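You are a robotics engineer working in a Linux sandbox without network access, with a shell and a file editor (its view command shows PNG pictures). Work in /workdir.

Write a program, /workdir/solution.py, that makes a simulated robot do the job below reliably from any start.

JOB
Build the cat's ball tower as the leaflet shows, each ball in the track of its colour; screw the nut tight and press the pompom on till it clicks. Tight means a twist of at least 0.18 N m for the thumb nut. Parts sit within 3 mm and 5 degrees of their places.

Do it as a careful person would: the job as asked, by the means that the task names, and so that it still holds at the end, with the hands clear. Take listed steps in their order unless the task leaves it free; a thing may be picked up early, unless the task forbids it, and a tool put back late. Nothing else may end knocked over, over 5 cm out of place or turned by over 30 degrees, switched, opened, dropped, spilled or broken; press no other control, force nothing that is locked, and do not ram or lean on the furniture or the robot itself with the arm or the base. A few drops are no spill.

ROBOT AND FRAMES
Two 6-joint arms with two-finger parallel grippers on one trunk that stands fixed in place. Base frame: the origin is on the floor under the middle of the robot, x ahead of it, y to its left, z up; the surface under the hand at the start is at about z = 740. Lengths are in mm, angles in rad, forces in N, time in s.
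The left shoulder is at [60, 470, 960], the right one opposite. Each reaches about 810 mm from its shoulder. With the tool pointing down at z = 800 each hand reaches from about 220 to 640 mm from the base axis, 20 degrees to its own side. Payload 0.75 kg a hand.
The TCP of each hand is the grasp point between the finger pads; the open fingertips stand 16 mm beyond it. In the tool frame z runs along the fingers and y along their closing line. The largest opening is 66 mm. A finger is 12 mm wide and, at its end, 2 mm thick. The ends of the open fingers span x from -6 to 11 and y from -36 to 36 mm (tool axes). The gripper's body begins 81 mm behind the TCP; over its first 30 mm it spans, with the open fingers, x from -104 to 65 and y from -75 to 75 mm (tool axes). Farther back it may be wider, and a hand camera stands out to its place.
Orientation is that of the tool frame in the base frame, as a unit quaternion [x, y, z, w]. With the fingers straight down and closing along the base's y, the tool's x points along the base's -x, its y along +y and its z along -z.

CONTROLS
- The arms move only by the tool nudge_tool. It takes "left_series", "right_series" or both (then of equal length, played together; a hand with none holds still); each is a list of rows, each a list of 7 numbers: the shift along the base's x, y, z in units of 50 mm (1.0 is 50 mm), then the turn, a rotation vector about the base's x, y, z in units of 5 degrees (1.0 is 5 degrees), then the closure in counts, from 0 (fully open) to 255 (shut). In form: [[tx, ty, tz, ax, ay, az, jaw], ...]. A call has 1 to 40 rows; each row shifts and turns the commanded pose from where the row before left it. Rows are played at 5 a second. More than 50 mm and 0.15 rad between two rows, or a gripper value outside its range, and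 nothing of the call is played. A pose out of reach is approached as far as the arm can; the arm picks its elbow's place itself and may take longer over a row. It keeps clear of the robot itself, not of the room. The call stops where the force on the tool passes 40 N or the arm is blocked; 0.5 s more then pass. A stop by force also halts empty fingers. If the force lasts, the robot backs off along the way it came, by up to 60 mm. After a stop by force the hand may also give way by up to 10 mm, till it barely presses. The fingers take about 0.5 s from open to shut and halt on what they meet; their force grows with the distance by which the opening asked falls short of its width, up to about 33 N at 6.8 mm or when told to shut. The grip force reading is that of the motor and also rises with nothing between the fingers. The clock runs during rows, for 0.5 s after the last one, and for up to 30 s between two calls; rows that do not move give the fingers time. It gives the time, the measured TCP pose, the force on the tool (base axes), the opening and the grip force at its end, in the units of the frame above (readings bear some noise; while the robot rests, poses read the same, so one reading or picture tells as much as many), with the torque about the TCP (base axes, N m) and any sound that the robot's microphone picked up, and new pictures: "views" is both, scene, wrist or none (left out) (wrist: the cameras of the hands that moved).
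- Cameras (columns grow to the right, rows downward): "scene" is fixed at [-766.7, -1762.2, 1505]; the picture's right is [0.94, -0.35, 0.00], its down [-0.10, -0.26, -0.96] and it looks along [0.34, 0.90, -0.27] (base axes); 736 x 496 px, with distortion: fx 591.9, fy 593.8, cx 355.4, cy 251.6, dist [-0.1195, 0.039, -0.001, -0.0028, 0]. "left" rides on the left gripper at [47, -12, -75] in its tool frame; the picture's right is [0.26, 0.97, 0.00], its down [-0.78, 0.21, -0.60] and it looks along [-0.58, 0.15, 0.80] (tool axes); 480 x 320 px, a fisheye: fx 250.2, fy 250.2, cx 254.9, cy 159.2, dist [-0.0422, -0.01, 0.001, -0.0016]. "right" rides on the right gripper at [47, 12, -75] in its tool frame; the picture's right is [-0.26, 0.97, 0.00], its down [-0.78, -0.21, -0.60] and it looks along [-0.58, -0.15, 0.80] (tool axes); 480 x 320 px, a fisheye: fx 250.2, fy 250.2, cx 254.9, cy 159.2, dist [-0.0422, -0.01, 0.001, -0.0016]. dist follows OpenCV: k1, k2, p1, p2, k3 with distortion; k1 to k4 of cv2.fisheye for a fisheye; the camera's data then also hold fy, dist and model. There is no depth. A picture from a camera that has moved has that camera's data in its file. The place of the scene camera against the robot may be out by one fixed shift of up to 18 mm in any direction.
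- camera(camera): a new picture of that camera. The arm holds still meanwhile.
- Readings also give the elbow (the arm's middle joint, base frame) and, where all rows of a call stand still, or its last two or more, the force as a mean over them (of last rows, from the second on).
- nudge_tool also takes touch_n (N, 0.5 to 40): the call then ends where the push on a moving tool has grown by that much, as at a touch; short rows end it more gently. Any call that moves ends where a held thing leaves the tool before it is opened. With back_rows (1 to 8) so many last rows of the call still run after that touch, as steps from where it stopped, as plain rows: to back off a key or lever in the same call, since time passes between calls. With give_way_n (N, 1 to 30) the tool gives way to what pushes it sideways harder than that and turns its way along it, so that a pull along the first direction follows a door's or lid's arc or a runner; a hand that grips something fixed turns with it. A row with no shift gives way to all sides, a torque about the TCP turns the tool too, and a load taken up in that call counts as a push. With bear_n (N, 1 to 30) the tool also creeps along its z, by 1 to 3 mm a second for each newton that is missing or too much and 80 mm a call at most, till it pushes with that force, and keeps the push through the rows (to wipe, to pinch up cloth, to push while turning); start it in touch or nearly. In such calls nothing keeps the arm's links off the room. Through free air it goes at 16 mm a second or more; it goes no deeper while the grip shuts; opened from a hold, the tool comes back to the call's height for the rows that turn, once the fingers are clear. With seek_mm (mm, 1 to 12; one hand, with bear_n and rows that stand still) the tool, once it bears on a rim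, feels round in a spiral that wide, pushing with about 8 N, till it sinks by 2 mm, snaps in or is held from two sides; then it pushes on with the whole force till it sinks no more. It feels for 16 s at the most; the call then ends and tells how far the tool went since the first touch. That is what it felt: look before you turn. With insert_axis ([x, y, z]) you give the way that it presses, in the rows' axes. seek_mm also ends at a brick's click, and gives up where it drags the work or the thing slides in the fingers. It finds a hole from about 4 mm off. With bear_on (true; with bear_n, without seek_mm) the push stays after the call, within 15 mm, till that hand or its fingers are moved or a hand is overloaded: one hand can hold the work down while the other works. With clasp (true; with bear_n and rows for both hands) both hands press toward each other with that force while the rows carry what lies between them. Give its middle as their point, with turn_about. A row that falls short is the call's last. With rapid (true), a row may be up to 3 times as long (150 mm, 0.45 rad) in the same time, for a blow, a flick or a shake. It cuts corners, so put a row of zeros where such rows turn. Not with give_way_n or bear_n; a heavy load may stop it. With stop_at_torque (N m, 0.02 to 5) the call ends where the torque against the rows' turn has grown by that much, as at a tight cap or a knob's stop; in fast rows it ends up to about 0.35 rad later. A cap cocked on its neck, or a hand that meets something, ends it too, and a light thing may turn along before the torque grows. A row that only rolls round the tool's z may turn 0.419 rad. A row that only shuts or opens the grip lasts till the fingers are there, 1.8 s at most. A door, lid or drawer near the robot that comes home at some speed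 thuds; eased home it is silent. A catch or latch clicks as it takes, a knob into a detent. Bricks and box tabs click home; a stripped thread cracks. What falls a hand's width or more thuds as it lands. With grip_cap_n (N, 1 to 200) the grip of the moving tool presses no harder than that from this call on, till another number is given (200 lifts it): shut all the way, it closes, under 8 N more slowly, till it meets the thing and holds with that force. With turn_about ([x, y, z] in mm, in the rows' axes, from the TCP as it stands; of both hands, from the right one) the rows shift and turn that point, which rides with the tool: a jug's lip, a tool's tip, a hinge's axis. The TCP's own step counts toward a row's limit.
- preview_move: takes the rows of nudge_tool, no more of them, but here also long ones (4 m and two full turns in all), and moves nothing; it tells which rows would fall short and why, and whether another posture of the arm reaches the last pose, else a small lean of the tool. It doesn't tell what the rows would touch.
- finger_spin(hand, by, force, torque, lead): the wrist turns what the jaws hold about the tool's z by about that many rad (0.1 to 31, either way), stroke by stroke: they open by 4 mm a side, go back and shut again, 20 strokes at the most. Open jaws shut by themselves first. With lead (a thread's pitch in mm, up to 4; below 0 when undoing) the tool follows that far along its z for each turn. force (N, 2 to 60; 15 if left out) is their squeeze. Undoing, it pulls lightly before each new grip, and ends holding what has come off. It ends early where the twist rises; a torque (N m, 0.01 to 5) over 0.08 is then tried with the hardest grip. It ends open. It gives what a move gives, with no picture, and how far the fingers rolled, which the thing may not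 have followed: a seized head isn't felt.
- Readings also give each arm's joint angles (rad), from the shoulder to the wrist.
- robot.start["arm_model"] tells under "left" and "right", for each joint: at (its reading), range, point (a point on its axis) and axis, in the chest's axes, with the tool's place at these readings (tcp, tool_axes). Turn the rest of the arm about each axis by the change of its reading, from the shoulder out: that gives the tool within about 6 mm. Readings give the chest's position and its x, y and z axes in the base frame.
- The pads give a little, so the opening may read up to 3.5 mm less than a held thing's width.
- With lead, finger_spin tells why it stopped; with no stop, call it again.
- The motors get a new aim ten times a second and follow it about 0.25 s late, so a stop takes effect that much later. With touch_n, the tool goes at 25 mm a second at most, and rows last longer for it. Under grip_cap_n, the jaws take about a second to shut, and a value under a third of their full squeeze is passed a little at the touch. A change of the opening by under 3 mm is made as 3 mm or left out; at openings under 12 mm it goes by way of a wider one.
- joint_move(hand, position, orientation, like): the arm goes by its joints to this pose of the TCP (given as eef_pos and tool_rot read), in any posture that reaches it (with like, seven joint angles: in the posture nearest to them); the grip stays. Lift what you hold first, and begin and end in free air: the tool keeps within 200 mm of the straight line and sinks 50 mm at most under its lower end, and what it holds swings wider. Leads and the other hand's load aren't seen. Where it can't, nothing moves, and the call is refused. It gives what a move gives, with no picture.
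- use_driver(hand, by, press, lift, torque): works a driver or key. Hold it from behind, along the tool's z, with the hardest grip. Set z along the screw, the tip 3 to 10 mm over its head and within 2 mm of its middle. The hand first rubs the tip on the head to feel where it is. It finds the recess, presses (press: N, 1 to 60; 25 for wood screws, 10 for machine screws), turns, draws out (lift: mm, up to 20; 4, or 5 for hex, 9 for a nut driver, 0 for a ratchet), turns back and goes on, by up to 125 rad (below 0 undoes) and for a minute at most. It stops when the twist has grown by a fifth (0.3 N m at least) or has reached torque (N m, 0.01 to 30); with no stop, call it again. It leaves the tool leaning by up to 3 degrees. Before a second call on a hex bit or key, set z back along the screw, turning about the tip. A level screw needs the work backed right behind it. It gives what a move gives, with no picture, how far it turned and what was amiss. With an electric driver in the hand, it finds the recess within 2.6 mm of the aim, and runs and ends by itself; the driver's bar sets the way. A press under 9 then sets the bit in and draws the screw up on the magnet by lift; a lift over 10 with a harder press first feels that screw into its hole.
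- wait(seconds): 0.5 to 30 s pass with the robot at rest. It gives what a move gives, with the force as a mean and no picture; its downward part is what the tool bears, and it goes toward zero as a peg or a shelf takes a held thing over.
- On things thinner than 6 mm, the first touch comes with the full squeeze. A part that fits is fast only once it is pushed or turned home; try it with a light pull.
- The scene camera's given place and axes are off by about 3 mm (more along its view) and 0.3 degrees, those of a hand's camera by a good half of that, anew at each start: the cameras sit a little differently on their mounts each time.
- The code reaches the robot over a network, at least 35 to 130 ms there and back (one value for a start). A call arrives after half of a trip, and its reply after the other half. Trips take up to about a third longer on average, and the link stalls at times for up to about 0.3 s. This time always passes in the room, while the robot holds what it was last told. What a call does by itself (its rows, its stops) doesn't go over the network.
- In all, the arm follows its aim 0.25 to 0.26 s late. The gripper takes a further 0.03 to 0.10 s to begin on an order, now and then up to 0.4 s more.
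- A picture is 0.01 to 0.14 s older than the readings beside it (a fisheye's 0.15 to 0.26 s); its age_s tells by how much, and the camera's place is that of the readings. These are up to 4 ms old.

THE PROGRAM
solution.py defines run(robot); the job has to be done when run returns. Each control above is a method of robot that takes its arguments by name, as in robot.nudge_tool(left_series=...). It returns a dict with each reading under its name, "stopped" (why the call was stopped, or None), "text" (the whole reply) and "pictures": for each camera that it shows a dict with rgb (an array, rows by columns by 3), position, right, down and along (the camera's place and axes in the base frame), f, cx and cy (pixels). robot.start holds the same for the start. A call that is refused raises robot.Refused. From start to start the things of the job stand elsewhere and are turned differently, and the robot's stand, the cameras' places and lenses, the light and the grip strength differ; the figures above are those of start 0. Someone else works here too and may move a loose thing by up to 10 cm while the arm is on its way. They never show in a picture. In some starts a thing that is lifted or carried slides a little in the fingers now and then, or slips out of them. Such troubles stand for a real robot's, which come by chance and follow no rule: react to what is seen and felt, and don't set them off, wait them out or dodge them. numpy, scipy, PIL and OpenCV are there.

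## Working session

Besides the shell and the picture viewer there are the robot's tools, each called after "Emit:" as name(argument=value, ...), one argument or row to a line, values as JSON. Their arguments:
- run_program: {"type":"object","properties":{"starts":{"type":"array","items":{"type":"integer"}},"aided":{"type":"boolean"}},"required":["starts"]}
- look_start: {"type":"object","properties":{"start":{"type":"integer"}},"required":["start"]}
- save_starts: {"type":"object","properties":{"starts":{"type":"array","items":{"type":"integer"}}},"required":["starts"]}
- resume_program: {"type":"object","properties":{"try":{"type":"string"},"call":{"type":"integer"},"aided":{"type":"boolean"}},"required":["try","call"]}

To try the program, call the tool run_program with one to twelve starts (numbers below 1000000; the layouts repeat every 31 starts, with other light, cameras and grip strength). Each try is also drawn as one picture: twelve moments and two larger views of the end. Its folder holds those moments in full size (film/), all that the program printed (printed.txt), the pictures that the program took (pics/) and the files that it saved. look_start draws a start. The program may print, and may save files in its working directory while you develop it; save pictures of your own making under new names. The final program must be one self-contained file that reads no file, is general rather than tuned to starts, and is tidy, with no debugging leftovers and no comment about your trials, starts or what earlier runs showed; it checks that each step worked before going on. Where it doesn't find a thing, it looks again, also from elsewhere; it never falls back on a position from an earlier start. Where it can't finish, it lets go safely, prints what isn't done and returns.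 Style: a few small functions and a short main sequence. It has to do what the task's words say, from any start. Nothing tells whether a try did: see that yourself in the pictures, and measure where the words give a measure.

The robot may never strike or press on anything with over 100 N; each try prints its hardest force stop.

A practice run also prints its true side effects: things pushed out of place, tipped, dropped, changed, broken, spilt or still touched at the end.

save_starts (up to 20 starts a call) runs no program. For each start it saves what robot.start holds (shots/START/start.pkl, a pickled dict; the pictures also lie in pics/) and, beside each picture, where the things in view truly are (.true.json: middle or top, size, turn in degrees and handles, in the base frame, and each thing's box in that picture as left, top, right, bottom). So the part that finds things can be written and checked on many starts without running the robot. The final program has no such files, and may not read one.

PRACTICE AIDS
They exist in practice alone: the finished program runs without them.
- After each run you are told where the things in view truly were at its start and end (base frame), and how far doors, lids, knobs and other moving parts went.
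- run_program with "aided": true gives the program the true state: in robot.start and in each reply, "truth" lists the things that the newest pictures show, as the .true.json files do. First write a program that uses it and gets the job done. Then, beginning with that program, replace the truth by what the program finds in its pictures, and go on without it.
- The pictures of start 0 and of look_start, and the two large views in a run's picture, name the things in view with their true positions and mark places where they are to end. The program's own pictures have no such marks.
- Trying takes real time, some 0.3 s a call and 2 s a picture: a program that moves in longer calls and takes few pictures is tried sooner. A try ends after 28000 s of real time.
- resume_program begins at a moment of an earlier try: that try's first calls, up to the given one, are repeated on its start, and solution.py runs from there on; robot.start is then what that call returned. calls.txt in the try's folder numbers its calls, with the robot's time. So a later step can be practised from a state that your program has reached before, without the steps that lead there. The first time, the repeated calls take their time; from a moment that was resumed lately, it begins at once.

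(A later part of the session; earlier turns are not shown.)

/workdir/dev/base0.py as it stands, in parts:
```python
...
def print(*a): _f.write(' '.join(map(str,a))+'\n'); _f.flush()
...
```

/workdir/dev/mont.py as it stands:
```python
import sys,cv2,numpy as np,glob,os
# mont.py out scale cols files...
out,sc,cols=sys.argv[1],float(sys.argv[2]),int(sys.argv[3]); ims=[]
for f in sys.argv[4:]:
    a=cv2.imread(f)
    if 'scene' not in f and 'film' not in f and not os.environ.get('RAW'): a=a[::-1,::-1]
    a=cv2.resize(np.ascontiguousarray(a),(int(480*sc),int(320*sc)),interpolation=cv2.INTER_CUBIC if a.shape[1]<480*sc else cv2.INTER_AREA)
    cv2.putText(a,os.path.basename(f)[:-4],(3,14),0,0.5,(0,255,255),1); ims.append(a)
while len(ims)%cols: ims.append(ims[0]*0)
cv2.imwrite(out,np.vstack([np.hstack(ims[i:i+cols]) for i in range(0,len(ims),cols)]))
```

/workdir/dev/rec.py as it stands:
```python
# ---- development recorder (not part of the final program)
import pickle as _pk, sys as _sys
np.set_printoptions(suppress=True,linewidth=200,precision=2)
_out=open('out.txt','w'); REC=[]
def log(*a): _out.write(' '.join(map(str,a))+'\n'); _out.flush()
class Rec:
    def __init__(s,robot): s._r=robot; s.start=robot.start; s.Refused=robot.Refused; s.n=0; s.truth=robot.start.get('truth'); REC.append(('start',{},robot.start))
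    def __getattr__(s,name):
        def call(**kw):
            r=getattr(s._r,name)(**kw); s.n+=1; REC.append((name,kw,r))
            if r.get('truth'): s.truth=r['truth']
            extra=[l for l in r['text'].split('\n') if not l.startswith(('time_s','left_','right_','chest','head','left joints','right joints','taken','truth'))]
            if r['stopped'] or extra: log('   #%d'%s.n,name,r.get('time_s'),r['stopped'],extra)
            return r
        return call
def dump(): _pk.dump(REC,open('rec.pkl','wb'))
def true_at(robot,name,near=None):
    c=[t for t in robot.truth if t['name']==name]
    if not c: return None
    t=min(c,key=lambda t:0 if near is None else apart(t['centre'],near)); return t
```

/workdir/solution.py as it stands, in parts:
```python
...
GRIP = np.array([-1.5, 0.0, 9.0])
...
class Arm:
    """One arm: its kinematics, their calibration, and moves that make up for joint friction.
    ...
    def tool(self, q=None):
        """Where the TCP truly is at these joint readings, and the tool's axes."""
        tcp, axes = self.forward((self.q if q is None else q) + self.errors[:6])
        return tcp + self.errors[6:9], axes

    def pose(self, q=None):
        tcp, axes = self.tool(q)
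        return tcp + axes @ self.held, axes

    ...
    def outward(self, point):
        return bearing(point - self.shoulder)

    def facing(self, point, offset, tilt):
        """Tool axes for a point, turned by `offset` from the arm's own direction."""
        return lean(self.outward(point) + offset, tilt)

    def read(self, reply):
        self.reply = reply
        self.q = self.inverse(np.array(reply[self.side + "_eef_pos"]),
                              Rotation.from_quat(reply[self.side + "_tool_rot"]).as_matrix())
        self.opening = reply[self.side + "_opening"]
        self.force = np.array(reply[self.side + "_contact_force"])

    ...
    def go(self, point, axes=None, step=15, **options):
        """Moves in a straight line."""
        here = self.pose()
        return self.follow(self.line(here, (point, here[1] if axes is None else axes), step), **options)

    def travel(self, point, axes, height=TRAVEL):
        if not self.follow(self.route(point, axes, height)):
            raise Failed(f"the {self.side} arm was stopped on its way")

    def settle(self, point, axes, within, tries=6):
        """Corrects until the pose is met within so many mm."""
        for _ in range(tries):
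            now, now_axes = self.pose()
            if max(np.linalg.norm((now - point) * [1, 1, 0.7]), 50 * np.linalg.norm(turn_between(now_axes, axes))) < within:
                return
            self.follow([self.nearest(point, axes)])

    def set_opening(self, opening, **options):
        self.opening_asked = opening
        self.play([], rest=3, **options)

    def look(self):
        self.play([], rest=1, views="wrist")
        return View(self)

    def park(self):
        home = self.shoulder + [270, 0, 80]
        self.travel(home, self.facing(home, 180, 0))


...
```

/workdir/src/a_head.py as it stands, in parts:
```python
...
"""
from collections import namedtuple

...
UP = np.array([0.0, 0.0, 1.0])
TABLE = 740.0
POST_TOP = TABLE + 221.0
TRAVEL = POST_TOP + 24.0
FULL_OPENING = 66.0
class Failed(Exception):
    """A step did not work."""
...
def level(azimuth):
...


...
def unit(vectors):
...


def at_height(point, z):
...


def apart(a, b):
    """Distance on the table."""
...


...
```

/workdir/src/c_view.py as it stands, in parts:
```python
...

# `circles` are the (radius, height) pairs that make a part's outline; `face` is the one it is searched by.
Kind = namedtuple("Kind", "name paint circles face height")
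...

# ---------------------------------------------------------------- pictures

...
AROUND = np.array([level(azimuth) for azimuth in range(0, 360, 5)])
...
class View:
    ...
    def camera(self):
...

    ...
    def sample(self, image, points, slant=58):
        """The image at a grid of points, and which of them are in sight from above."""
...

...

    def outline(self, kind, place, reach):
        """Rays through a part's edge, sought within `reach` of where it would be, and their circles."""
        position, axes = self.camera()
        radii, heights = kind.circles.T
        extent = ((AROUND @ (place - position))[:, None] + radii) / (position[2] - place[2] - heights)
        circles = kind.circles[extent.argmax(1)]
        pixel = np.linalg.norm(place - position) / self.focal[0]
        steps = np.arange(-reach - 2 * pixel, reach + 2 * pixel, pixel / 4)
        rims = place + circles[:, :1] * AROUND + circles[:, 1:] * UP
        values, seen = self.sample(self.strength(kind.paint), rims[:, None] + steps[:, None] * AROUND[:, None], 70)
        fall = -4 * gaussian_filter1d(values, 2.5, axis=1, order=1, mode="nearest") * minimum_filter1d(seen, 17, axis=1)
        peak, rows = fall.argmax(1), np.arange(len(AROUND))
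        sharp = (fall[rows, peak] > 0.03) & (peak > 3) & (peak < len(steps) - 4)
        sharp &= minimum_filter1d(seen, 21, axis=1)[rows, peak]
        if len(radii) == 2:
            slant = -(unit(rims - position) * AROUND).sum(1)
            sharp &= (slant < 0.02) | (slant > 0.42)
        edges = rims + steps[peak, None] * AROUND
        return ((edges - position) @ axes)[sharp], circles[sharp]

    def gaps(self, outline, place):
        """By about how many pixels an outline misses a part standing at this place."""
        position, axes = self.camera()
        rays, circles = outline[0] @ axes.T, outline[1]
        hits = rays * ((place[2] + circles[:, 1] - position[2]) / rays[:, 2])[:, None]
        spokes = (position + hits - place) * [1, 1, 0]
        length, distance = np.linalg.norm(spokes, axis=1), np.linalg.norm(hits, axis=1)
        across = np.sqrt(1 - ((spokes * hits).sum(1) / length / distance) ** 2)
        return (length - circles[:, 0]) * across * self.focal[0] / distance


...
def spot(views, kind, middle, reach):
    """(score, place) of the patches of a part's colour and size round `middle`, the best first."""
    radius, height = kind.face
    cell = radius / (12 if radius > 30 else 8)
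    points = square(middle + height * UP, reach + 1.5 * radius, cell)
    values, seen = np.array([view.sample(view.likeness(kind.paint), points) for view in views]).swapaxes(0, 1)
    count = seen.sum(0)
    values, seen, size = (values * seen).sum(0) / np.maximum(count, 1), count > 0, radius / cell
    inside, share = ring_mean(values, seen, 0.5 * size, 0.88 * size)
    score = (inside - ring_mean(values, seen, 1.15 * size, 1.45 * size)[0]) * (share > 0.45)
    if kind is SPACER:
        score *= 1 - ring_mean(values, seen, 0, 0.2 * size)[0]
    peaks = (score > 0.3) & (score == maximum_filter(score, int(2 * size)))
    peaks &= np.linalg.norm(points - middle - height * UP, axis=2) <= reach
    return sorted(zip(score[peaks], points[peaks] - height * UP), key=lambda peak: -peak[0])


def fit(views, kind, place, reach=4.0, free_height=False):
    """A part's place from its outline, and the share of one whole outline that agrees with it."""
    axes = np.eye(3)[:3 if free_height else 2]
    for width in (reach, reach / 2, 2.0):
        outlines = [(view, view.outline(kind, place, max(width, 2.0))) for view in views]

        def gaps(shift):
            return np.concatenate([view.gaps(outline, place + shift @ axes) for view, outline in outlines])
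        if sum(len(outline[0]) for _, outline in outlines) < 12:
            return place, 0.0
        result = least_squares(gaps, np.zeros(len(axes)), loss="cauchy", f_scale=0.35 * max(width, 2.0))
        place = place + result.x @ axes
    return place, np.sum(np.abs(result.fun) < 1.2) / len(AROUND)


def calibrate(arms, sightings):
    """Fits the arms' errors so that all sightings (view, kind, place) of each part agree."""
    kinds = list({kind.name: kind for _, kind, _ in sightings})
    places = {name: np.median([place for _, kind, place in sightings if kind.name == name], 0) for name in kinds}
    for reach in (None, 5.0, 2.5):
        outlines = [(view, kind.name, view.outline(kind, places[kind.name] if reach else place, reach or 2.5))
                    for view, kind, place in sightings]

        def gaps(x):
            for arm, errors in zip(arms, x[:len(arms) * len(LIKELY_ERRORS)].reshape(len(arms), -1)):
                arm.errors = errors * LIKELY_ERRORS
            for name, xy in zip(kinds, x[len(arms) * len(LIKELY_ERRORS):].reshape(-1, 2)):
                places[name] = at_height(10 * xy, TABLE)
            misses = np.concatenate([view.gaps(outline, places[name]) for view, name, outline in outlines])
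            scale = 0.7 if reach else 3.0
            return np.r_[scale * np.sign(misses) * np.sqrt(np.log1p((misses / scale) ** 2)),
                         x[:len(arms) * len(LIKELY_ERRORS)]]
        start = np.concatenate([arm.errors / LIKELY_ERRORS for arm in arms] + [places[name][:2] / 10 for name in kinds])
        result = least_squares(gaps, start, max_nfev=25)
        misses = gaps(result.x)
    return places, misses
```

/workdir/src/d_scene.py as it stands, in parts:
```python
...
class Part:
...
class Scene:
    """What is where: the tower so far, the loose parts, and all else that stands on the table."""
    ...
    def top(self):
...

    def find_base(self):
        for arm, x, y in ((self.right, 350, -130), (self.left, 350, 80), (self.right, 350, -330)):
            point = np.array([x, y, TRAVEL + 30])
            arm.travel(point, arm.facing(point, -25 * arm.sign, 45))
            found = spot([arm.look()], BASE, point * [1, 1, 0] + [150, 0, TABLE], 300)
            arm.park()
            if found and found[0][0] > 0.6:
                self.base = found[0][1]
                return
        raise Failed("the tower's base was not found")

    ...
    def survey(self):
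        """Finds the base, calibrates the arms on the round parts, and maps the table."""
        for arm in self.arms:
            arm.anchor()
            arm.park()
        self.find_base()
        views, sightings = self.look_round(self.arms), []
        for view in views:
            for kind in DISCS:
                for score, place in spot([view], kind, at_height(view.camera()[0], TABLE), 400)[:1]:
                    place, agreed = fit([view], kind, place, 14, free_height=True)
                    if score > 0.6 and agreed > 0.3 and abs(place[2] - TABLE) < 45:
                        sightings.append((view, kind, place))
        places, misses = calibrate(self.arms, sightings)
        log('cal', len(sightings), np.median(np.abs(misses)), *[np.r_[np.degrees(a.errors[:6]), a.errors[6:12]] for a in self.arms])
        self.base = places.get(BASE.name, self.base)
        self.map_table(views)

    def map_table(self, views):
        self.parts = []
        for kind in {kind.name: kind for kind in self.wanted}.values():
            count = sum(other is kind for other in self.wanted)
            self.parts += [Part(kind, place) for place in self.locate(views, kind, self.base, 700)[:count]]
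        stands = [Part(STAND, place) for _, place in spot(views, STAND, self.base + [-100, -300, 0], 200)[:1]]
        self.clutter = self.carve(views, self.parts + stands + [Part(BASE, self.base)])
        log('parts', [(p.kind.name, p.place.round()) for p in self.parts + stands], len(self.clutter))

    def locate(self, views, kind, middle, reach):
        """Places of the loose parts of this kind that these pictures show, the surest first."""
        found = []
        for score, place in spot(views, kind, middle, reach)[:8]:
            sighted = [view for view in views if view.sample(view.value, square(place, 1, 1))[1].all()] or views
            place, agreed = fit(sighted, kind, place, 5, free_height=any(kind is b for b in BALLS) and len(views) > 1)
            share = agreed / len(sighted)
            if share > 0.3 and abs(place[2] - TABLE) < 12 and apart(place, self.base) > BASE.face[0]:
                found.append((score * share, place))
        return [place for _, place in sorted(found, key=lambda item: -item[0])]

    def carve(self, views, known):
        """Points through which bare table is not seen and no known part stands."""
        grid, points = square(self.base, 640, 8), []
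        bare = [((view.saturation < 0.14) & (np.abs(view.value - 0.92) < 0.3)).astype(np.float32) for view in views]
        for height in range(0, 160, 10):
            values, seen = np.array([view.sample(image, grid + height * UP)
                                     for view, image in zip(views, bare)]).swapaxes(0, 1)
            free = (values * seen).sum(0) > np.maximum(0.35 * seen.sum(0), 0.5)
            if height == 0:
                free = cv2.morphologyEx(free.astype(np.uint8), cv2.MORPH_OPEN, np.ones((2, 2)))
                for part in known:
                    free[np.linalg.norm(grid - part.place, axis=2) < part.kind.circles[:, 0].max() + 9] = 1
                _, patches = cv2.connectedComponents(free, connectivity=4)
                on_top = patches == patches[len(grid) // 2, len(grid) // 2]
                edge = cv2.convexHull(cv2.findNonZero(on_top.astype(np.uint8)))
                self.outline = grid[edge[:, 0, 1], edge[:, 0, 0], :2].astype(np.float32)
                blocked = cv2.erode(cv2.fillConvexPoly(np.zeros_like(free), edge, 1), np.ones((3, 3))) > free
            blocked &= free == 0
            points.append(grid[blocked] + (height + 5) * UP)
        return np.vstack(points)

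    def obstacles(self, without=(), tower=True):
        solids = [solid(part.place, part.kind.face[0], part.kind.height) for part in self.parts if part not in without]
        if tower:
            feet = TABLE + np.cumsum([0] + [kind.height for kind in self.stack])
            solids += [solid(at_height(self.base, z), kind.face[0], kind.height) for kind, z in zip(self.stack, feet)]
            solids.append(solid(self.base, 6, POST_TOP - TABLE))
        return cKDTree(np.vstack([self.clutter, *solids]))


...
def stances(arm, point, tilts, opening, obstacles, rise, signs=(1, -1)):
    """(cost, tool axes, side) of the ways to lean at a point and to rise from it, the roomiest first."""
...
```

Emit:
run_program(
  starts=[1],
  aided=true,
)

```text
start 1: the program ran to its end; ended at 548 s after 227 calls; force stops 0; side effects: none; picture: runs/009_start1/film.png
truly, at the start (base frame, mm): tower base middle [488.0, -32.0, 850.0], turned -90.0 degrees; blue ball middle [487.0, -185.0, 756.0], turned 74.0 degrees; tower spacer middle [367.0, 288.0, 751.0], turned 171.0 degrees; green track middle [500.0, 262.0, 750.0], turned -90.0 degrees; green ball middle [476.0, -437.0, 756.0], turned 14.0 degrees; tower spacer middle [337.0, -23.0, 751.0], turned 167.0 degrees; yellow track middle [525.0, -307.0, 750.0], turned -90.0 degrees; yellow ball middle [427.0, -460.0, 756.0], turned 145.0 degrees; tower spacer middle [315.0, 356.0, 751.0], turned -124.0 degrees; orange track middle [372.0, -208.0, 750.0], turned -90.0 degrees; orange ball middle [393.0, -456.0, 756.0], turned -139.0 degrees; tower spacer middle [467.0, 127.0, 751.0], turned -47.0 degrees; tower roof middle [350.0, 137.0, 749.0], turned -91.0 degrees; thumb nut middle [574.0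, -459.0, 747.0], turned -82.0 degrees; pompom teaser middle [668.0, -316.0, 752.0], turned 49.0 degrees; ball stand middle [338.0, -357.0, 744.0], turned -90.0 degrees
truly, at the end (base frame, mm): tower base middle [490.0, -31.0, 850.0], turned -90.0 degrees; blue ball middle [429.0, -92.0, 766.0], turned 92.0 degrees; tower spacer middle [367.0, 288.0, 751.0], turned 171.0 degrees; green track middle [490.0, -31.0, 799.0], turned -117.0 degrees; green ball middle [438.0, -84.0, 808.0], turned -170.0 degrees; yellow track middle [490.0, -31.0, 841.0], turned -96.0 degrees; yellow ball middle [427.0, -460.0, 756.0], turned 145.0 degrees; tower spacer middle [315.0, 356.0, 751.0], turned -124.0 degrees; orange track middle [372.0, -208.0, 750.0], turned -90.0 degrees; orange ball middle [393.0, -456.0, 756.0], turned -139.0 degrees; tower spacer middle [490.0, -31.0, 820.0], turned -44.0 degrees; tower roof middle [350.0, 137.0, 749.0], turned -91.0 degrees; thumb nut middle [574.0, -459.0, 747.0], turned -82.0 degrees; pompom teaser middle [668.0, -316.0, 752.0], turned 49.0 degrees; dental chew box middle [350.0, -528.0, 756.0], turned -6.0 degrees; kitten food can middle [345.0, -618.0, 759.0], turned -90.0 degrees
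```

```bash
cd /workdir && cut -c1-420 runs/009_start1/out.txt; RAW=1 python dev/mont.py tmp/m.png 0.66 6 $(ls runs/009_start1/pics/*_{left,right}.png | sort | tail -n +20 | head -36)
```

```text
cal 34 0.13983279328244128 [-0.31  0.03  0.37 -0.25 -0.12 -0.25  0.61 -0.08  1.73  0.99  2.09 -4.49] [-0.01 -0.09  0.14  1.27 -1.76 -3.51 -0.61  0.08 -0.86 -3.76  0.43  1.75]
parts [('green track', array([500., 266., 740.])), ('yellow track', array([ 529., -303.,  740.])), ('orange track', array([ 375., -205.,  740.])), ('roof', array([351., 139., 740.])), ('blue ball', array([ 489., -181.,  741.])), ('green ball', array([ 481., -433.,  740.])), ('yellow ball', array([ 432., -456.,  741.])), ('orange ball', array([ 398., -453.,  741.])), ('nut', array([ 579., -455.,  740.])), ('cap', arra
spacer right [339.09 -21.38 740.  ] 0.2640631263091401 -25.000000000000007 -24.999999999999993
  base [-0.3  -0.16  0.  ] 0.75
  look spacer 70 [-0.96 -0.94  0.  ] [-0.83 -0.74 -1.54]
  look spacer 25 [ 0.18 -0.05  0.  ] [ 0.36  0.31 -1.82]
  settle 5 [ 0.75 -0.29 -0.07] [-0.2 -0.6  0.4]
  closed 32.0 [0.95 0.65 0.44] [-0.8 -2.   0. ]
  held [-12.38   0.07  18.56]
  inhand [ 0.69  0.51 -1.82] 0.5972222222222222 32.0 [ 1.6  2.4 -2.8]
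  inhand [ 0.52  0.31 -1.52] 0.5277777777777778 32.0 [-2.1 -3.7 -0.6]
  settle 4 [-0.11  0.65 -6.92]
  down 953 [0.05 0.57 3.9 ] [ 0.5 -0.8  0.2] [ 0.44 -0.2  -0.1 ]
  down 939 [ 0.24 -0.19  0.36] [0.3 0.2 1.8] [ 0.18 -0.19 -0.11]
  down 925 [-1.02 -0.21 -0.25] [0.6 0.3 0.6] [-0.35  0.37  0.07]
  down 911 [-0.11  0.28 -0.36] [-2.5 -2.3  2.6] [-0.17 -0.06  0.09]
  down 873 [-0.15  0.08  0.62] [-0.5  0.2  0.8] [ 0.   -0.04  0.24]
  down 836 [ 0.26  0.29 -0.  ] [-0.5 -0.9  1.4] [ 0.16 -0.12 -0.24]
  down 798 [-0.36  0.41 -0.06] [-0.1  0.1  1.2] [0.06 0.14 0.08]
  down 760 [0.66 0.47 6.53] [-12.4 -11.6  12. ] [ 0.21 -0.37 -0.04]
  truth [('tower base', [489.0, -32.0, 850.0], 0), ('tower spacer', [489.0, -32.0, 778.0], 0)]
blue ball 0.07837780131889122
  look blue ball 70 [ 0.17 -0.81  0.  ] [-0.18 -0.79 -2.35]
  look blue ball 25 [ 0.03 -0.16  0.  ] [-0.36 -0.01 -2.28]
  settle 1 [ 0.18 -0.15  0.1 ] [1.5 0.1 0. ]
  closed 30.4 [-0.51  0.14 -0.19] [ 1.1 -0.2  3.7]
  held [-6.78  0.48 23.9 ]
  inhand [-0.58  0.11 -2.5 ] 0.5277777777777778 30.4 [-1.  -0.3 -1.9]
  ball [-0.79 -0.32  1.22] [-1.6 -0.3  0.7]
green track left [500.15 265.9  740.  ] 0.2425826709687163 -25.0 -24.999999999999993
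  base [0.92 0.76 0.  ] 0.7638888888888888
  look green track 70 [] [-1.02  0.07 -0.25]
  look green track 25 [-1.47  0.03  0.  ] [-1.41  0.02 -0.26]
  settle 2 [-0.   -0.63 -0.73] [ 1.  -0.4 -1. ]
  closed 28.9 [ 0.   -0.22 -0.63] [ 1.2 -1.   0.5]
  held [-11.58  -0.12  19.24]
  inhand [-1.72 -0.29 -0.29] 0.3055555555555556 28.9 [ 1.9 -1.6 -3.8]
  inhand [-1.49  1.26 -0.26] 0.2916666666666667 28.9 [-3.   2.8 -1.7]
  settle 3 [-0.34 -0.08 -6.44]
  down 953 [ 0.24 -0.47  0.28] [ 0.2 -0.7 -0.7] [-0.12 -0.01 -0.08]
  down 939 [-0.26 -0.39  0.18] [-0.6  0.  -0.2] [-0.01 -0.01 -0.35]
  down 925 [-0.19  0.84  0.11] [ 0.  -0.5  1.1] [-0.13 -0.08  0.19]
  down 911 [0.05 0.39 0.82] [-0.2 -0.2 -0.1] [-0.13 -0.08  0.18]
  down 879 [ 0.74  0.33 -1.35] [ 0.4 -0.6  0. ] [0.47 0.06 0.06]
  down 846 [ 0.46 -0.06  0.57] [-0.6 -0.6  0.4] [-0.01  0.11 -0.1 ]
  down 814 [0.6  0.1  0.28] [-0.6  0.6 -0.1] [-0.12 -0.07  0.14]
  down 782 [ 1.07 -1.98  3.49] [-2.9  3.   2.5] [-0.53 -0.26  0.02]
  truth [('tower base', [489.0, -32.0, 850.0], 0), ('blue ball', [427.0, -93.0, 766.0], 10), ('green track', [489.0, -32.0, 799.0], 0), ('tower spacer', [489.0, -33.0, 778.0], 0)]
spacer left [467.46 130.02 740.  ] 0.3253595415226309 -36.999999999999986 -25.000000000000007
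  base [-0.21  0.6   0.  ] 0.19444444444444445
  look spacer 70 [-0.4   0.93  0.  ] [-0.47  0.71 -0.91]
  look spacer 25 [-0.3   0.25  0.  ] [-0.41 -0.26 -1.27]
  settle 2 [ 0.4   0.51 -0.3 ] [ 1.4 -0.2  0.6]
  closed 32.8 [ 0.18  0.71 -0.3 ] [ 0.8 -0.3  0.1]
  held [-10.55   0.29  19.31]
  inhand [-0.07 -0.95 -1.82] 0.5277777777777778 32.8 [ 2.  -1.3 -1.8]
  inhand [-0.02  1.34  2.81] 0.4583333333333333 32.8 [-1.9  2.1 -0.3]
  settle 5 [-0.18 -0.4  -6.36]
  down 953 [-1.7   0.41  0.03] [ 0.3 -0.7  1. ] [ 0.01  0.4  -0.09]
  down 939 [ 0.93  0.78 -4.06] [ 0.6 -0.4  1.1] [ 0.23 -0.12  0.3 ]
  down 925 [ 0.4  -0.6   2.86] [0.3 0.1 1.2] [ 0.   -0.29 -0.26]
  down 911 [-0.11 -0.4   1.09] [0.8 0.7 2. ] [-0.21 -0.04  0.4 ]
  down 884 [-0.1  -1.13 -0.34] [0.4 0.1 1.2] [-0.21  0.14 -0.47]
  down 856 [-0.23 -0.07  1.73] [ 0.7 -1.7  0.9] [-0.03 -0.01 -0.06]
  down 829 [-0.63 -0.11 -3.1 ] [ 0.6 -0.8  0.7] [ 0.14  0.14 -0.2 ]
  down 802 [ 0.76 -1.34  6.75] [-5.   5.8  8.7] [-0.65 -0.14  0.48]
  truth [('tower base', [489.0, -32.0, 850.0], 0), ('blue ball', [427.0, -93.0, 766.0], 10), ('green track', [489.0, -32.0, 799.0], 0), ('tower spacer', [489.0, -33.0, 778.0], 0), ('tower spacer', [489.0, -33.0, 820.0], 0)]
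green ball 0.904309085875754
  look green ball 70 [-0.06  0.6   0.  ] [ 0.08  0.56 -1.76]
  look green ball 25 [-0.25 -0.21  0.  ] [-0.11 -0.25 -1.32]
  settle 3 [-0.37 -0.22 -1.07] [ 1.8  1.5 -0.4]
  closed 30.4 [-0.58 -0.02 -1.17] [0.9 0.3 0.4]
  held [-9.06 -0.51 21.76]
  inhand [-0.22  0.32 -1.7 ] 0.5833333333333334 30.4 [-0.1  0.9 -1.3]
  ball [0.65 0.1  0.76] [0.6 0.3 1.5]
yellow track right [ 528.63 -303.43  740.  ] 0.4285979988230296 61.0 24.999999999999993
  base [0. 0. 0.] 0.0
  look yellow track 70 [ 0.29 -1.1   0.  ] [ 0.24 -1.04 -0.19]
  look yellow track 25 [-0.11 -0.25  0.  ] [-0.12 -0.08 -0.51]
  settle 3 [ 0.11  0.56 -0.09] [ 3.  -0.2 -0.6]
  closed 28.9 [-0.2   0.67 -0.29] [ 1.6 -0.5  0. ]
  held [-12.18   0.32  19.12]
  inhand [ 0.16  3.76 -2.19] 0.3055555555555556 28.9 [ 2.7 -1.  -3. ]
  inhand [-1.87  1.48 -1.08] 0.20833333333333334 28.9 [-1.1 -1.8 -1.3]
  settle 6 [-0.78 -0.58 -6.96]
  down 953 [ 1.38 -0.04  2.41] [1.2 0.3 0.5] [ 0.17 -0.22 -0.18]
  down 939 [0.25 0.13 0.57] [ 0.7 -0.5  0.5] [ 0.24 -0.31  0.23]
  down 925 [ 1.07 -0.55  1.35] [ 0.5 -0.8  2.9] [-0.04 -0.19 -0.21]
  down 911 [ 0.78 -1.62 -0.02] [ 0.2 -1.   1.5] [-0.1  -0.13 -0.08]
  down 889 [ 1.1  -2.1  -0.73] [-1.3 -2.8  2.7] [-0.16  0.38 -0.41]
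  down 868 [ 1.27 -1.98 -2.06] [-1.4 -3.7  1.2] [ 0.01 -0.27 -0.05]
  down 846 [ 0.66 -1.69 -0.18] [-3.2 -6.8  2.8] [-0.15  0.54 -0.15]
  down 824 [ 2.54 -0.42  6.42] [ -6.8 -12.   10.3] [ 0.62 -0.31 -0.18]
  truth [('tower base', [490.0, -31.0, 850.0], 0), ('green track', [490.0, -31.0, 799.0], 0), ('green ball', [438.0, -84.0, 808.0], 5), ('tower spacer', [490.0, -31.0, 778.0], 0), ('yellow track', [490.0, -31.0, 841.0], 0), ('tower spacer', [490.0, -31.0, 820.0], 0)]
```

View /workdir/tmp/m.png

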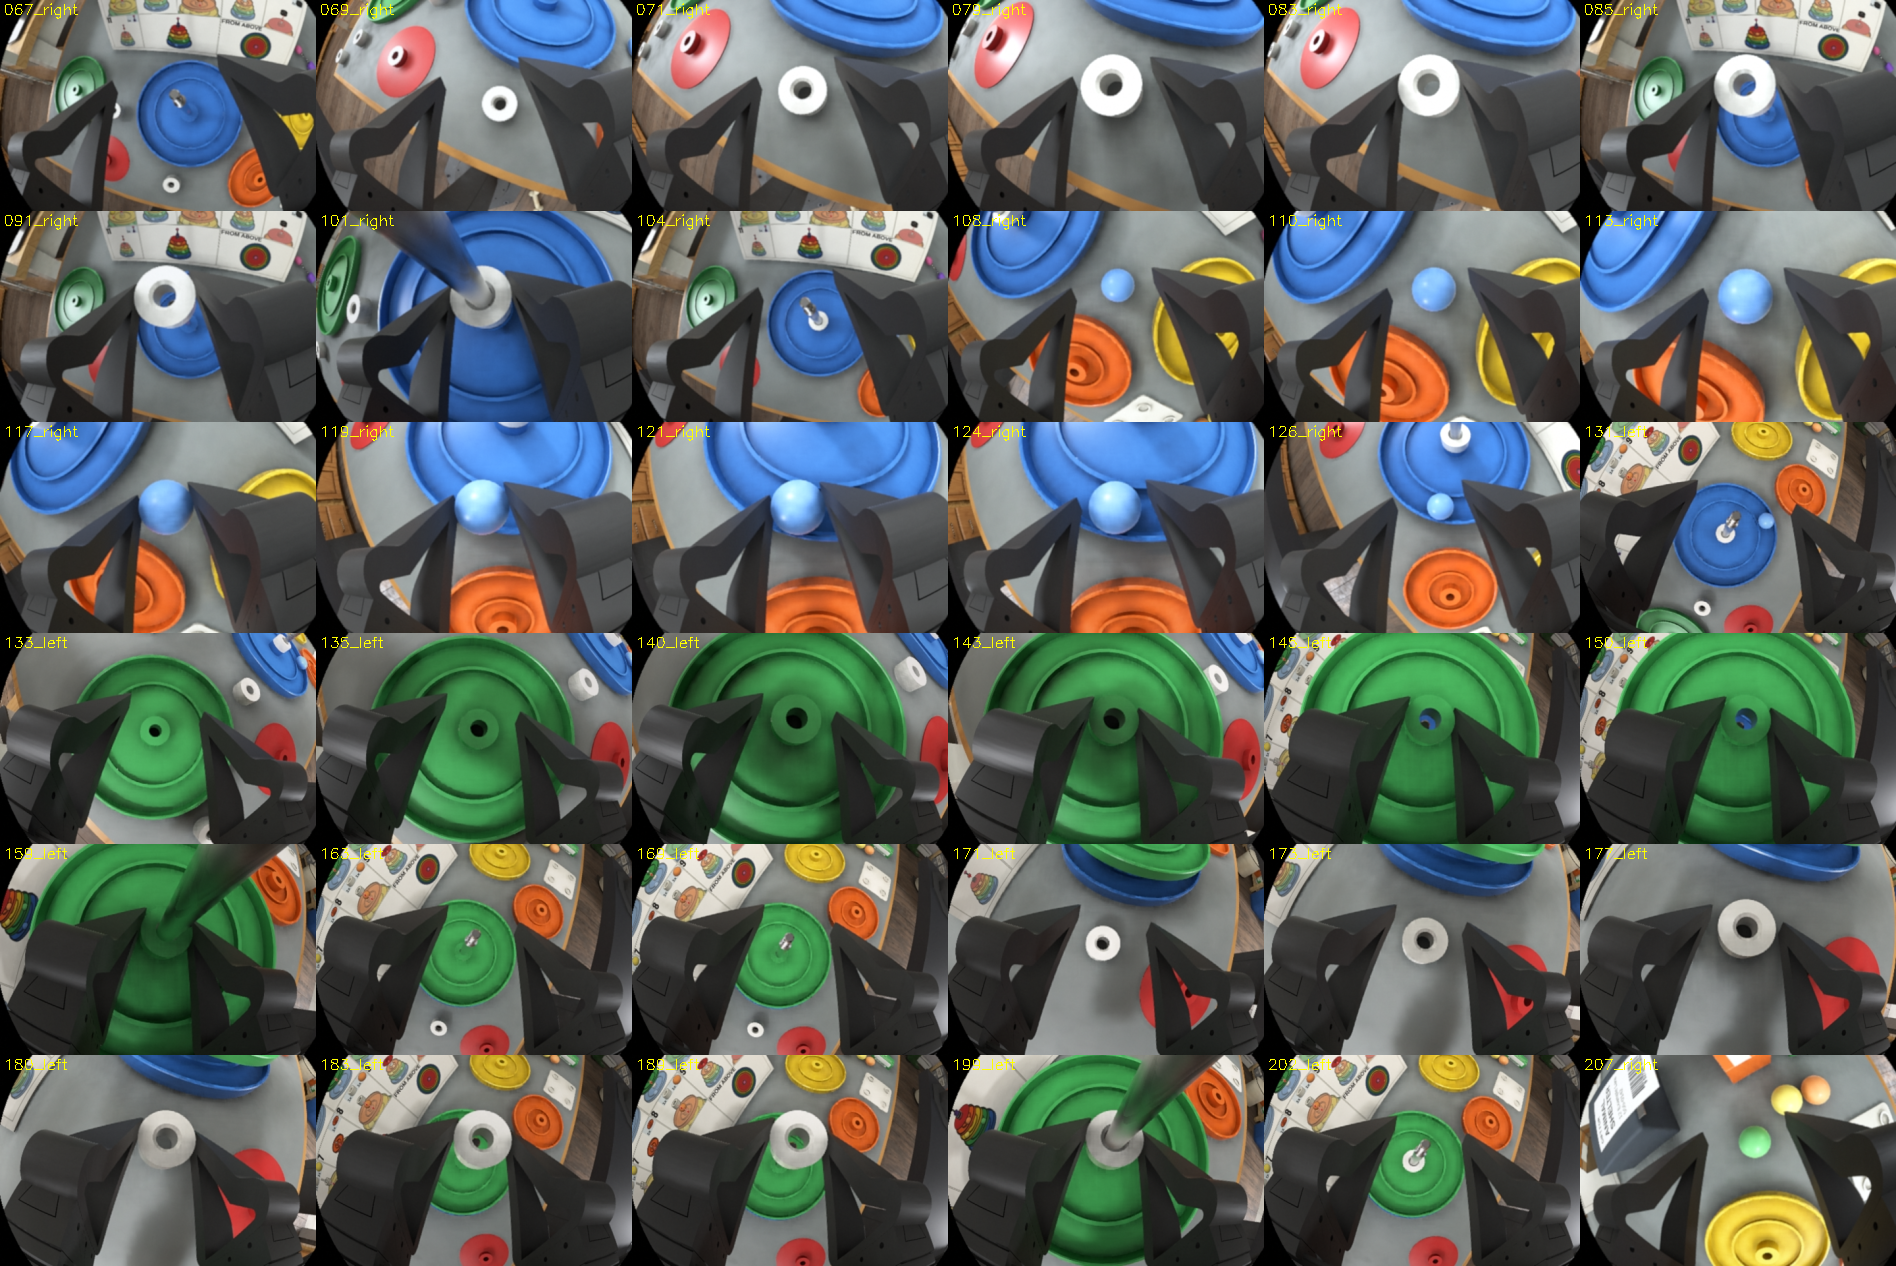

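```bash
cd /workdir
python - <<'E'
s=open('/workdir/src/c_view.py').read()
a=s.index("# `circles` are"); b=s.index("# ---------------------------------------------------------------- pictures")
s=s[:a]+'''class Kind:
    """A round part. `paint` is a hue with its least saturation, or a word for it.

    `edges` are its outlines, each made of (radius, height) circles; a hole's radius is negative.
    It is searched for at the height `face`, and gripped at the height `grip`, where it is `width` wide.
    """

    def __init__(self, name, paint, radius, height, edges, face, grip=0.0, width=30.0, floor=0.0):
        self.name, self.paint, self.radius, self.height = name, paint, radius, height
        self.edges = [np.array(circles, float) for circles in edges]
        self.face, self.grip, self.width, self.floor = face, grip, width, floor


def track(name, hue, radius):
    return Kind(name, (hue, 0.3), radius, 20, [[(radius, 16), (radius, 1)], [(-6.3, 20)]], 12, grip=15, floor=3)


def ball(name, hue, radius=16):
    latitudes = np.radians(np.arange(-70, 71, 5))
    circles = [0, radius] + (radius - 0.2) * np.column_stack([np.cos(latitudes), np.sin(latitudes)])
    return Kind(name, (hue, 0.14), radius, 2 * radius, [circles], radius, grip=radius, width=2 * radius)


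BASE = Kind("base", (217, 0.3), 106, 27, [[(106, 23.8), (106, 5)]], 18, floor=10)
TRACKS = [track("green track", 130, 94), track("yellow track", 50, 82), track("orange track", 20, 70)]
BALLS = [ball("blue ball", 207), ball("green ball", 131), ball("yellow ball", 56), ball("orange ball", 31)]
ROOF = Kind("roof", (0, 0.3), 58, 18, [[(57.9, 1.8)], [(-6.3, 18)]], 3, grip=19)
SPACER = Kind("spacer", "white", 17, 22, [[(17.1, 22)], [(-6.3, 22)]], 22, grip=14, width=34)
NUT = Kind("nut", "black", 16, 14, [[(15.7, z) for z in range(0, 15, 2)]], 10, grip=10.5, width=32)
POMPOM, CAP = ball("pompom", 335, 10), ball("cap", 275, 12)
STAND = Kind("stand", "white", 56, 8, [], 8)
DISCS = [BASE, *TRACKS, ROOF]


'''+s[b:]
a=s.index("    def outline(self"); b=s.index("    def gaps(self")
s=s[:a]+'''    def edge(self, strength, circles, place, reach):
        """Rays through one edge, sought within `reach` of where it would be, their circles, and the count in sight."""
        position, axes = self.camera()
        pixel = np.linalg.norm(place - position) / self.focal[0]
        ways = AROUND[::int(np.clip(24 * pixel / abs(circles[:, 0]).max(), 1, 4))]
        extent = ((ways @ (place - position))[:, None] + circles[:, 0]) / (position[2] - place[2] - circles[:, 1])
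        outer = circles[extent.argmax(1)]
        rims = place + outer[:, :1] * ways + outer[:, 1:] * UP
        reach = min(reach, 0.7 * abs(circles[:, 0]).max()) + 2 * pixel
        steps = np.arange(-reach, reach, pixel / 4)
        values, seen = self.sample(strength, rims[:, None] + steps[:, None] * ways[:, None], 70)
        seen = minimum_filter1d(seen, 17, axis=1)
        if len(circles) == 2:
            # A wall that is seen nearly edge-on blurs into its rim.
            slant = -(unit(rims - position) * ways).sum(1)
            seen &= ((slant < 0.02) | (slant > 0.42))[:, None]
        fall = -4 * gaussian_filter1d(values, 2.5, axis=1, order=1, mode="nearest") * seen
        peak, rows = fall.argmax(1), np.arange(len(ways))
        sharp = (fall[rows, peak] > 0.03) & minimum_filter1d(seen, 7, axis=1, mode="constant")[rows, peak]
        rays = (rims + steps[peak, None] * ways - position) @ axes
        return rays[sharp], np.abs(outer[sharp]), [seen[:, len(steps) // 2].sum()]

    def outline(self, kind, place, reach):
        strength = self.strength(kind.paint)
        return [np.concatenate(x) for x in zip(*(self.edge(strength, circles, place, reach) for circles in kind.edges))]

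'''+s[b:]
s=s.replace("radius, height = kind.face","radius, height = kind.radius, kind.face")
s=s.replace('''and the share of one whole outline that agrees with it."""''','''and the share of the outline in sight that agrees."""''')
s=s.replace("return place, np.sum(np.abs(result.fun) < 1.2) / len(AROUND)","return place, np.sum(np.abs(result.fun) < 1.4) / max(sum(outline[2].sum() for _, outline in outlines), 20)")
s=s.replace("    for width in (reach, reach / 2, 2.0):\n        outlines = [(view, view.outline(kind, place, max(width, 2.0)))","    for width in (reach, max(reach / 2, 2), 2):\n        outlines = [(view, view.outline(kind, place, width))").replace("0.35 * max(width, 2.0)","0.35 * width")
s=s.replace('''    kinds = list({kind.name: kind for _, kind, _ in sightings})
    places = {name: np.median([place for _, kind, place in sightings if kind.name == name], 0) for name in kinds}''','''    kinds = list(dict.fromkeys(kind for _, kind, _ in sightings))
    places = {name: np.median([place for _, kind, place in sightings if kind is name], 0) for name in kinds}''').replace("kind.name, view.outline(kind, places[kind.name]","kind, view.outline(kind, places[kind]")
open('/workdir/src/c_view.py','w').write(s)

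s=open('/workdir/src/d_scene.py').read()
s=s.replace("places.get(BASE.name,","places.get(BASE,").replace("score > 0.6 and agreed > 0.3","score > 0.6 and agreed > 0.6")
s=s.replace('''        for kind in {kind.name: kind for kind in self.wanted}.values():
            count = sum(other is kind for other in self.wanted)
            self.parts += [Part(kind, place) for place in self.locate(views, kind, self.base, 700)[:count]]''','''        for kind, count in Counter(self.wanted).items():
            self.parts += [Part(kind, place) for place in self.locate(views, kind, self.base, 700)[:count]]''')
a=s.index("            sighted = [view"); b=s.index("                found.append((score * share")
s=s[:a]+'''            place, share = fit(views, kind, place, 5, free_height=kind in BALLS and len(views) > 1)
            log('    cand', kind.name, round(score, 2), round(share, 2), place.round())
            if share > 0.3 and abs(place[2] - TABLE) < 12 and apart(place, self.base) > BASE.radius:
'''+s[b:]
s=s.replace("part.kind.circles[:, 0].max() + 9","part.kind.radius + (24 if part.kind is STAND else 9)").replace("kind.face[0]","kind.radius")
open('/workdir/src/d_scene.py','w').write(s)
s=open('/workdir/src/a_head.py').read()
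s=s.replace("import namedtuple","import Counter")
open('/workdir/src/a_head.py','w').write(s)
E
cat > src/e_steps.py <<'E'


# ---------------------------------------------------------------- handling parts

# At this tilt the hand clears both the post and the table.
LEANING = 44


def sight_part(scene, arm, part, reach):
    """Corrects a part's place from a new picture."""
    found = scene.locate([arm.look()], part.kind, part.place, reach)
    if not found:
        raise Failed(f"the {part.kind.name} is no longer where it was")
    log('  sight', part.kind.name, found[0] - part.place)
    part.place = found[0]


def sight_tower(scene, view):
    """Corrects the tower's place from its topmost disc."""
    level_ = max(i for i, kind in enumerate(scene.stack) if kind is not SPACER)
    kind, foot = scene.stack[level_], TABLE + sum(kind.height for kind in scene.stack[:level_])
    for _, place in spot([view], kind, at_height(scene.base, foot), 130)[:1]:
        place, share = fit([view], kind, place, 8)
        log('  tower', kind.name, (place - scene.base)[:2], round(share, 2))
        if share > 0.5:
            scene.base = at_height(place, TABLE)
            return
    raise Failed("the tower is not where it was")


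def check_grip(arm, kind):
    if abs(arm.opening + 1.5 - kind.width) > 3.5:
        raise Failed(f"the {kind.name} is not in the fingers")


def take(scene, arm, part, axes):
    """Closes in on a part, looking at it on the way, and grips it."""
    kind = part.kind
    arm.opening_asked = FULL_OPENING
    arm.travel(part.place + (kind.grip + 70) * UP, axes)
    for rise, reach in ((25, 20), (2, 12)):
        sight_part(scene, arm, part, reach)
        arm.opening_asked = kind.width + 17
        arm.go(part.place + (kind.grip + rise) * UP, axes)
    arm.settle(part.place + kind.grip * UP, axes, 1.2)
    sight_part(scene, arm, part, 8)
    log('  at grip', arm.pose()[0] - part.place - kind.grip * UP, arm.force)
    arm.set_opening(0)
    log('  closed', arm.opening)
    check_grip(arm, kind)
    tcp, axes = arm.tool()
    arm.held = axes.T @ (part.place - tcp) * [1, 0, 1]


def release(arm, opening):
    arm.set_opening(opening)
    arm.held = GRIP


def plan_stacking(scene, kind):
    """The part, arm and tool axes (at the part, at the post) that suit best."""
    plans, seat = [], at_height(scene.base, scene.top() + kind.grip)
    for part in [part for part in scene.parts if part.kind is kind]:
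        near_part, near_post = scene.obstacles([part]), scene.obstacles([part], tower=False)
        for arm in scene.arms:
            for sign in (1, -1):
                start = stances(arm, part.place + kind.grip * UP, [LEANING], kind.width + 17, near_part, 70, [sign])
                end = stances(arm, seat, [LEANING], kind.width + 17, near_post, TRAVEL + 4 - seat[2], [sign])
                if start and end:
                    cost = start[0][0] + end[0][0] + apart(part.place, arm.shoulder) / 2000
                    plans.append((cost, part, arm, start[0][1], end[0][1]))
    if not plans:
        raise Failed(f"no hand can bring the {kind.name} to the post")
    log(kind.name, [(round(p[0], 2), p[2].side) for p in sorted(plans, key=lambda plan: plan[0])[:3]])
    return min(plans, key=lambda plan: plan[0])[1:]


def thread(scene, arm, kind, axes):
    """Puts the held part over the post's tip."""
    tip = at_height(scene.base, POST_TOP)
    arm.settle(tip + 7 * UP, axes, 1.0)
    for depth in (3, 14):
        arm.go(tip - depth * UP, axes, step=5, learn=depth == 3)
        log('  thread', arm.pose()[0] - tip + depth * UP, arm.force)
    if arm.pose()[0][2] > POST_TOP - 8:
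        raise Failed(f"the {kind.name} did not go over the post")


def lower(scene, arm, kind, axes):
    """Slides the held part down the post to its seat."""
    seat = at_height(scene.base, scene.top())
    for z in np.linspace(POST_TOP - 14, seat[2] - 2, int((POST_TOP - seat[2]) / 30) + 2)[1:]:
        arm.go(at_height(seat, z), axes, step=8, learn=False)
        log('  down', round(z), arm.pose()[0] - at_height(seat, z), arm.force)
        check_grip(arm, kind)
        if arm.pose()[0][2] > z + 10:
            raise Failed(f"the {kind.name} stuck on the post")


def stack(scene, kind):
    part, arm, at_part, at_post = plan_stacking(scene, kind)
    scene.give_way_to(arm)
    arm.opening_asked = FULL_OPENING
    arm.travel(at_height(scene.base, TRAVEL), at_post)
    sight_tower(scene, arm.look())
    take(scene, arm, part, at_part)
    log('  inhand', fit([arm.look()], kind, arm.pose()[0], 4, True)[0] - arm.pose()[0])
    arm.travel(at_height(scene.base, POST_TOP + 14), at_post, POST_TOP + 14)
    check_grip(arm, kind)
    log('  inhand', fit([arm.look()], kind, arm.pose()[0], 4, True)[0] - arm.pose()[0], arm.opening)
    thread(scene, arm, kind, at_post)
    lower(scene, arm, kind, at_post)
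    release(arm, kind.width + 14)
    arm.go(at_height(scene.base, TRAVEL), at_post, learn=False)
    scene.used(part)
    scene.stack.append(kind)
    log('  truth', arm.look() and [(t['name'], t['centre'], t['tilt']) for t in arm.robot.truth or [] if apart(t['centre'], scene.base) < 10][-2:])


def lay_ball(scene, kind):
    arm, part, track_ = scene.right, scene.part(kind), scene.stack[-2]
    scene.give_way_to(arm)
    options = stances(arm, part.place + kind.grip * UP, [20, 10, 0, 30, 40], 49, scene.obstacles([part]), 70)
    if not options:
        raise Failed(f"the {kind.name} is out of reach")
    log(kind.name, options[0][0])
    take(scene, arm, part, options[0][1])
    floor = scene.top() - SPACER.height - track_.height + track_.floor
    place = at_height(scene.base, floor + 2) - (track_.radius - 20.5) * level(arm.outward(scene.base))
    axes = arm.facing(place, 20 * options[0][2], 30)
    arm.travel(place + 30 * UP, axes, max(floor + 60, TABLE + 130))
    arm.go(place + 3 * UP, axes)
    arm.settle(place, axes, 1.5)
    log('  ball', arm.pose()[0] - place, arm.force, arm.opening)
    check_grip(arm, kind)
    release(arm, 42)
    arm.go(place + 90 * UP, axes)
    arm.look()
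    scene.used(part)
E
python - <<'E'
s=open('/workdir/src/d_scene.py').read()
s=s.replace('''    def find_base(self):''','''    def part(self, kind):
        for part in self.parts:
            if part.kind is kind:
                return part
        raise Failed(f"the {kind.name} was not found")

    def used(self, part):
        self.parts.remove(part)
        self.wanted.remove(part.kind)

    def give_way_to(self, arm):
        other = self.left if arm is self.right else self.right
        if apart(other.pose()[0], other.shoulder + [270, 0, 0]) > 40:
            other.park()

    def find_base(self):''')
open('/workdir/src/d_scene.py','w').write(s)
E
cat >> dev/rec.py <<'E'
KINDS={k.name:k for k in [BASE,*TRACKS,*BALLS,ROOF,SPACER,NUT,CAP,POMPOM,STAND]}
def save_state(sc,name):
    rb=sc.left.robot
    st=dict(n=rb.n,arms=[{k:v for k,v in a.__dict__.items() if k not in('robot','reply')} for a in sc.arms],
      sc={k:v for k,v in sc.__dict__.items() if k not in('left','right','arms','stack','parts','wanted')},
      stack=[k.name for k in sc.stack],wanted=[k.name for k in sc.wanted],parts=[(p.kind.name,p.place) for p in sc.parts])
    _pk.dump(st,open('state_%s.pkl'%name,'wb')); log('== state',name,'call',rb.n)
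def load_state(robot,blob):
    import base64,zlib
    st=_pk.loads(zlib.decompress(base64.b64decode(blob))); sc=Scene.__new__(Scene); sc.__dict__.update(st['sc']); arms=[]
    for d in st['arms']:
        a=Arm.__new__(Arm); a.__dict__.update(d); a.robot=robot; a.reply=robot.start; arms.append(a)
    sc.left,sc.right=sc.arms=tuple(arms); sc.stack=[KINDS[n] for n in st['stack']]; sc.wanted=[KINDS[n] for n in st['wanted']]
    sc.parts=[Part(KINDS[n],p) for n,p in st['parts']]; robot.n=st['n']; return sc
E
cat > dev/build.sh <<'E'
#!/bin/bash
# dev build: src + recorder + experiment [state.pkl to embed as STATE]
cd /workdir; cat src/*.py dev/rec.py ${1:-tmp/exp.py} > solution.py
if [ -n "$2" ]; then python -c "
import sys,base64,zlib,pickle; b=open('$2','rb').read(); print('STATE=%r'%base64.b64encode(zlib.compress(b))); print('resume at call',pickle.loads(b)['n'],file=sys.stderr)" >> solution.py; fi
python -m py_compile solution.py
E
cat > tmp/exp.py <<'E'
def run(robot):
    robot=Rec(robot)
    try:
        sc=Scene(robot); sc.survey(); save_state(sc,'survey')
        for bl,cover in zip(BALLS,TRACKS+[ROOF]):
            stack(sc,SPACER); lay_ball(sc,bl); stack(sc,cover)
        sc.left.park(); sc.right.park(); save_state(sc,'roof')
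    except Failed as e: log('FAILED',e); print('FAILED',e)
    finally: dump()
E
dev/build.sh
```

```text
(no output)
```

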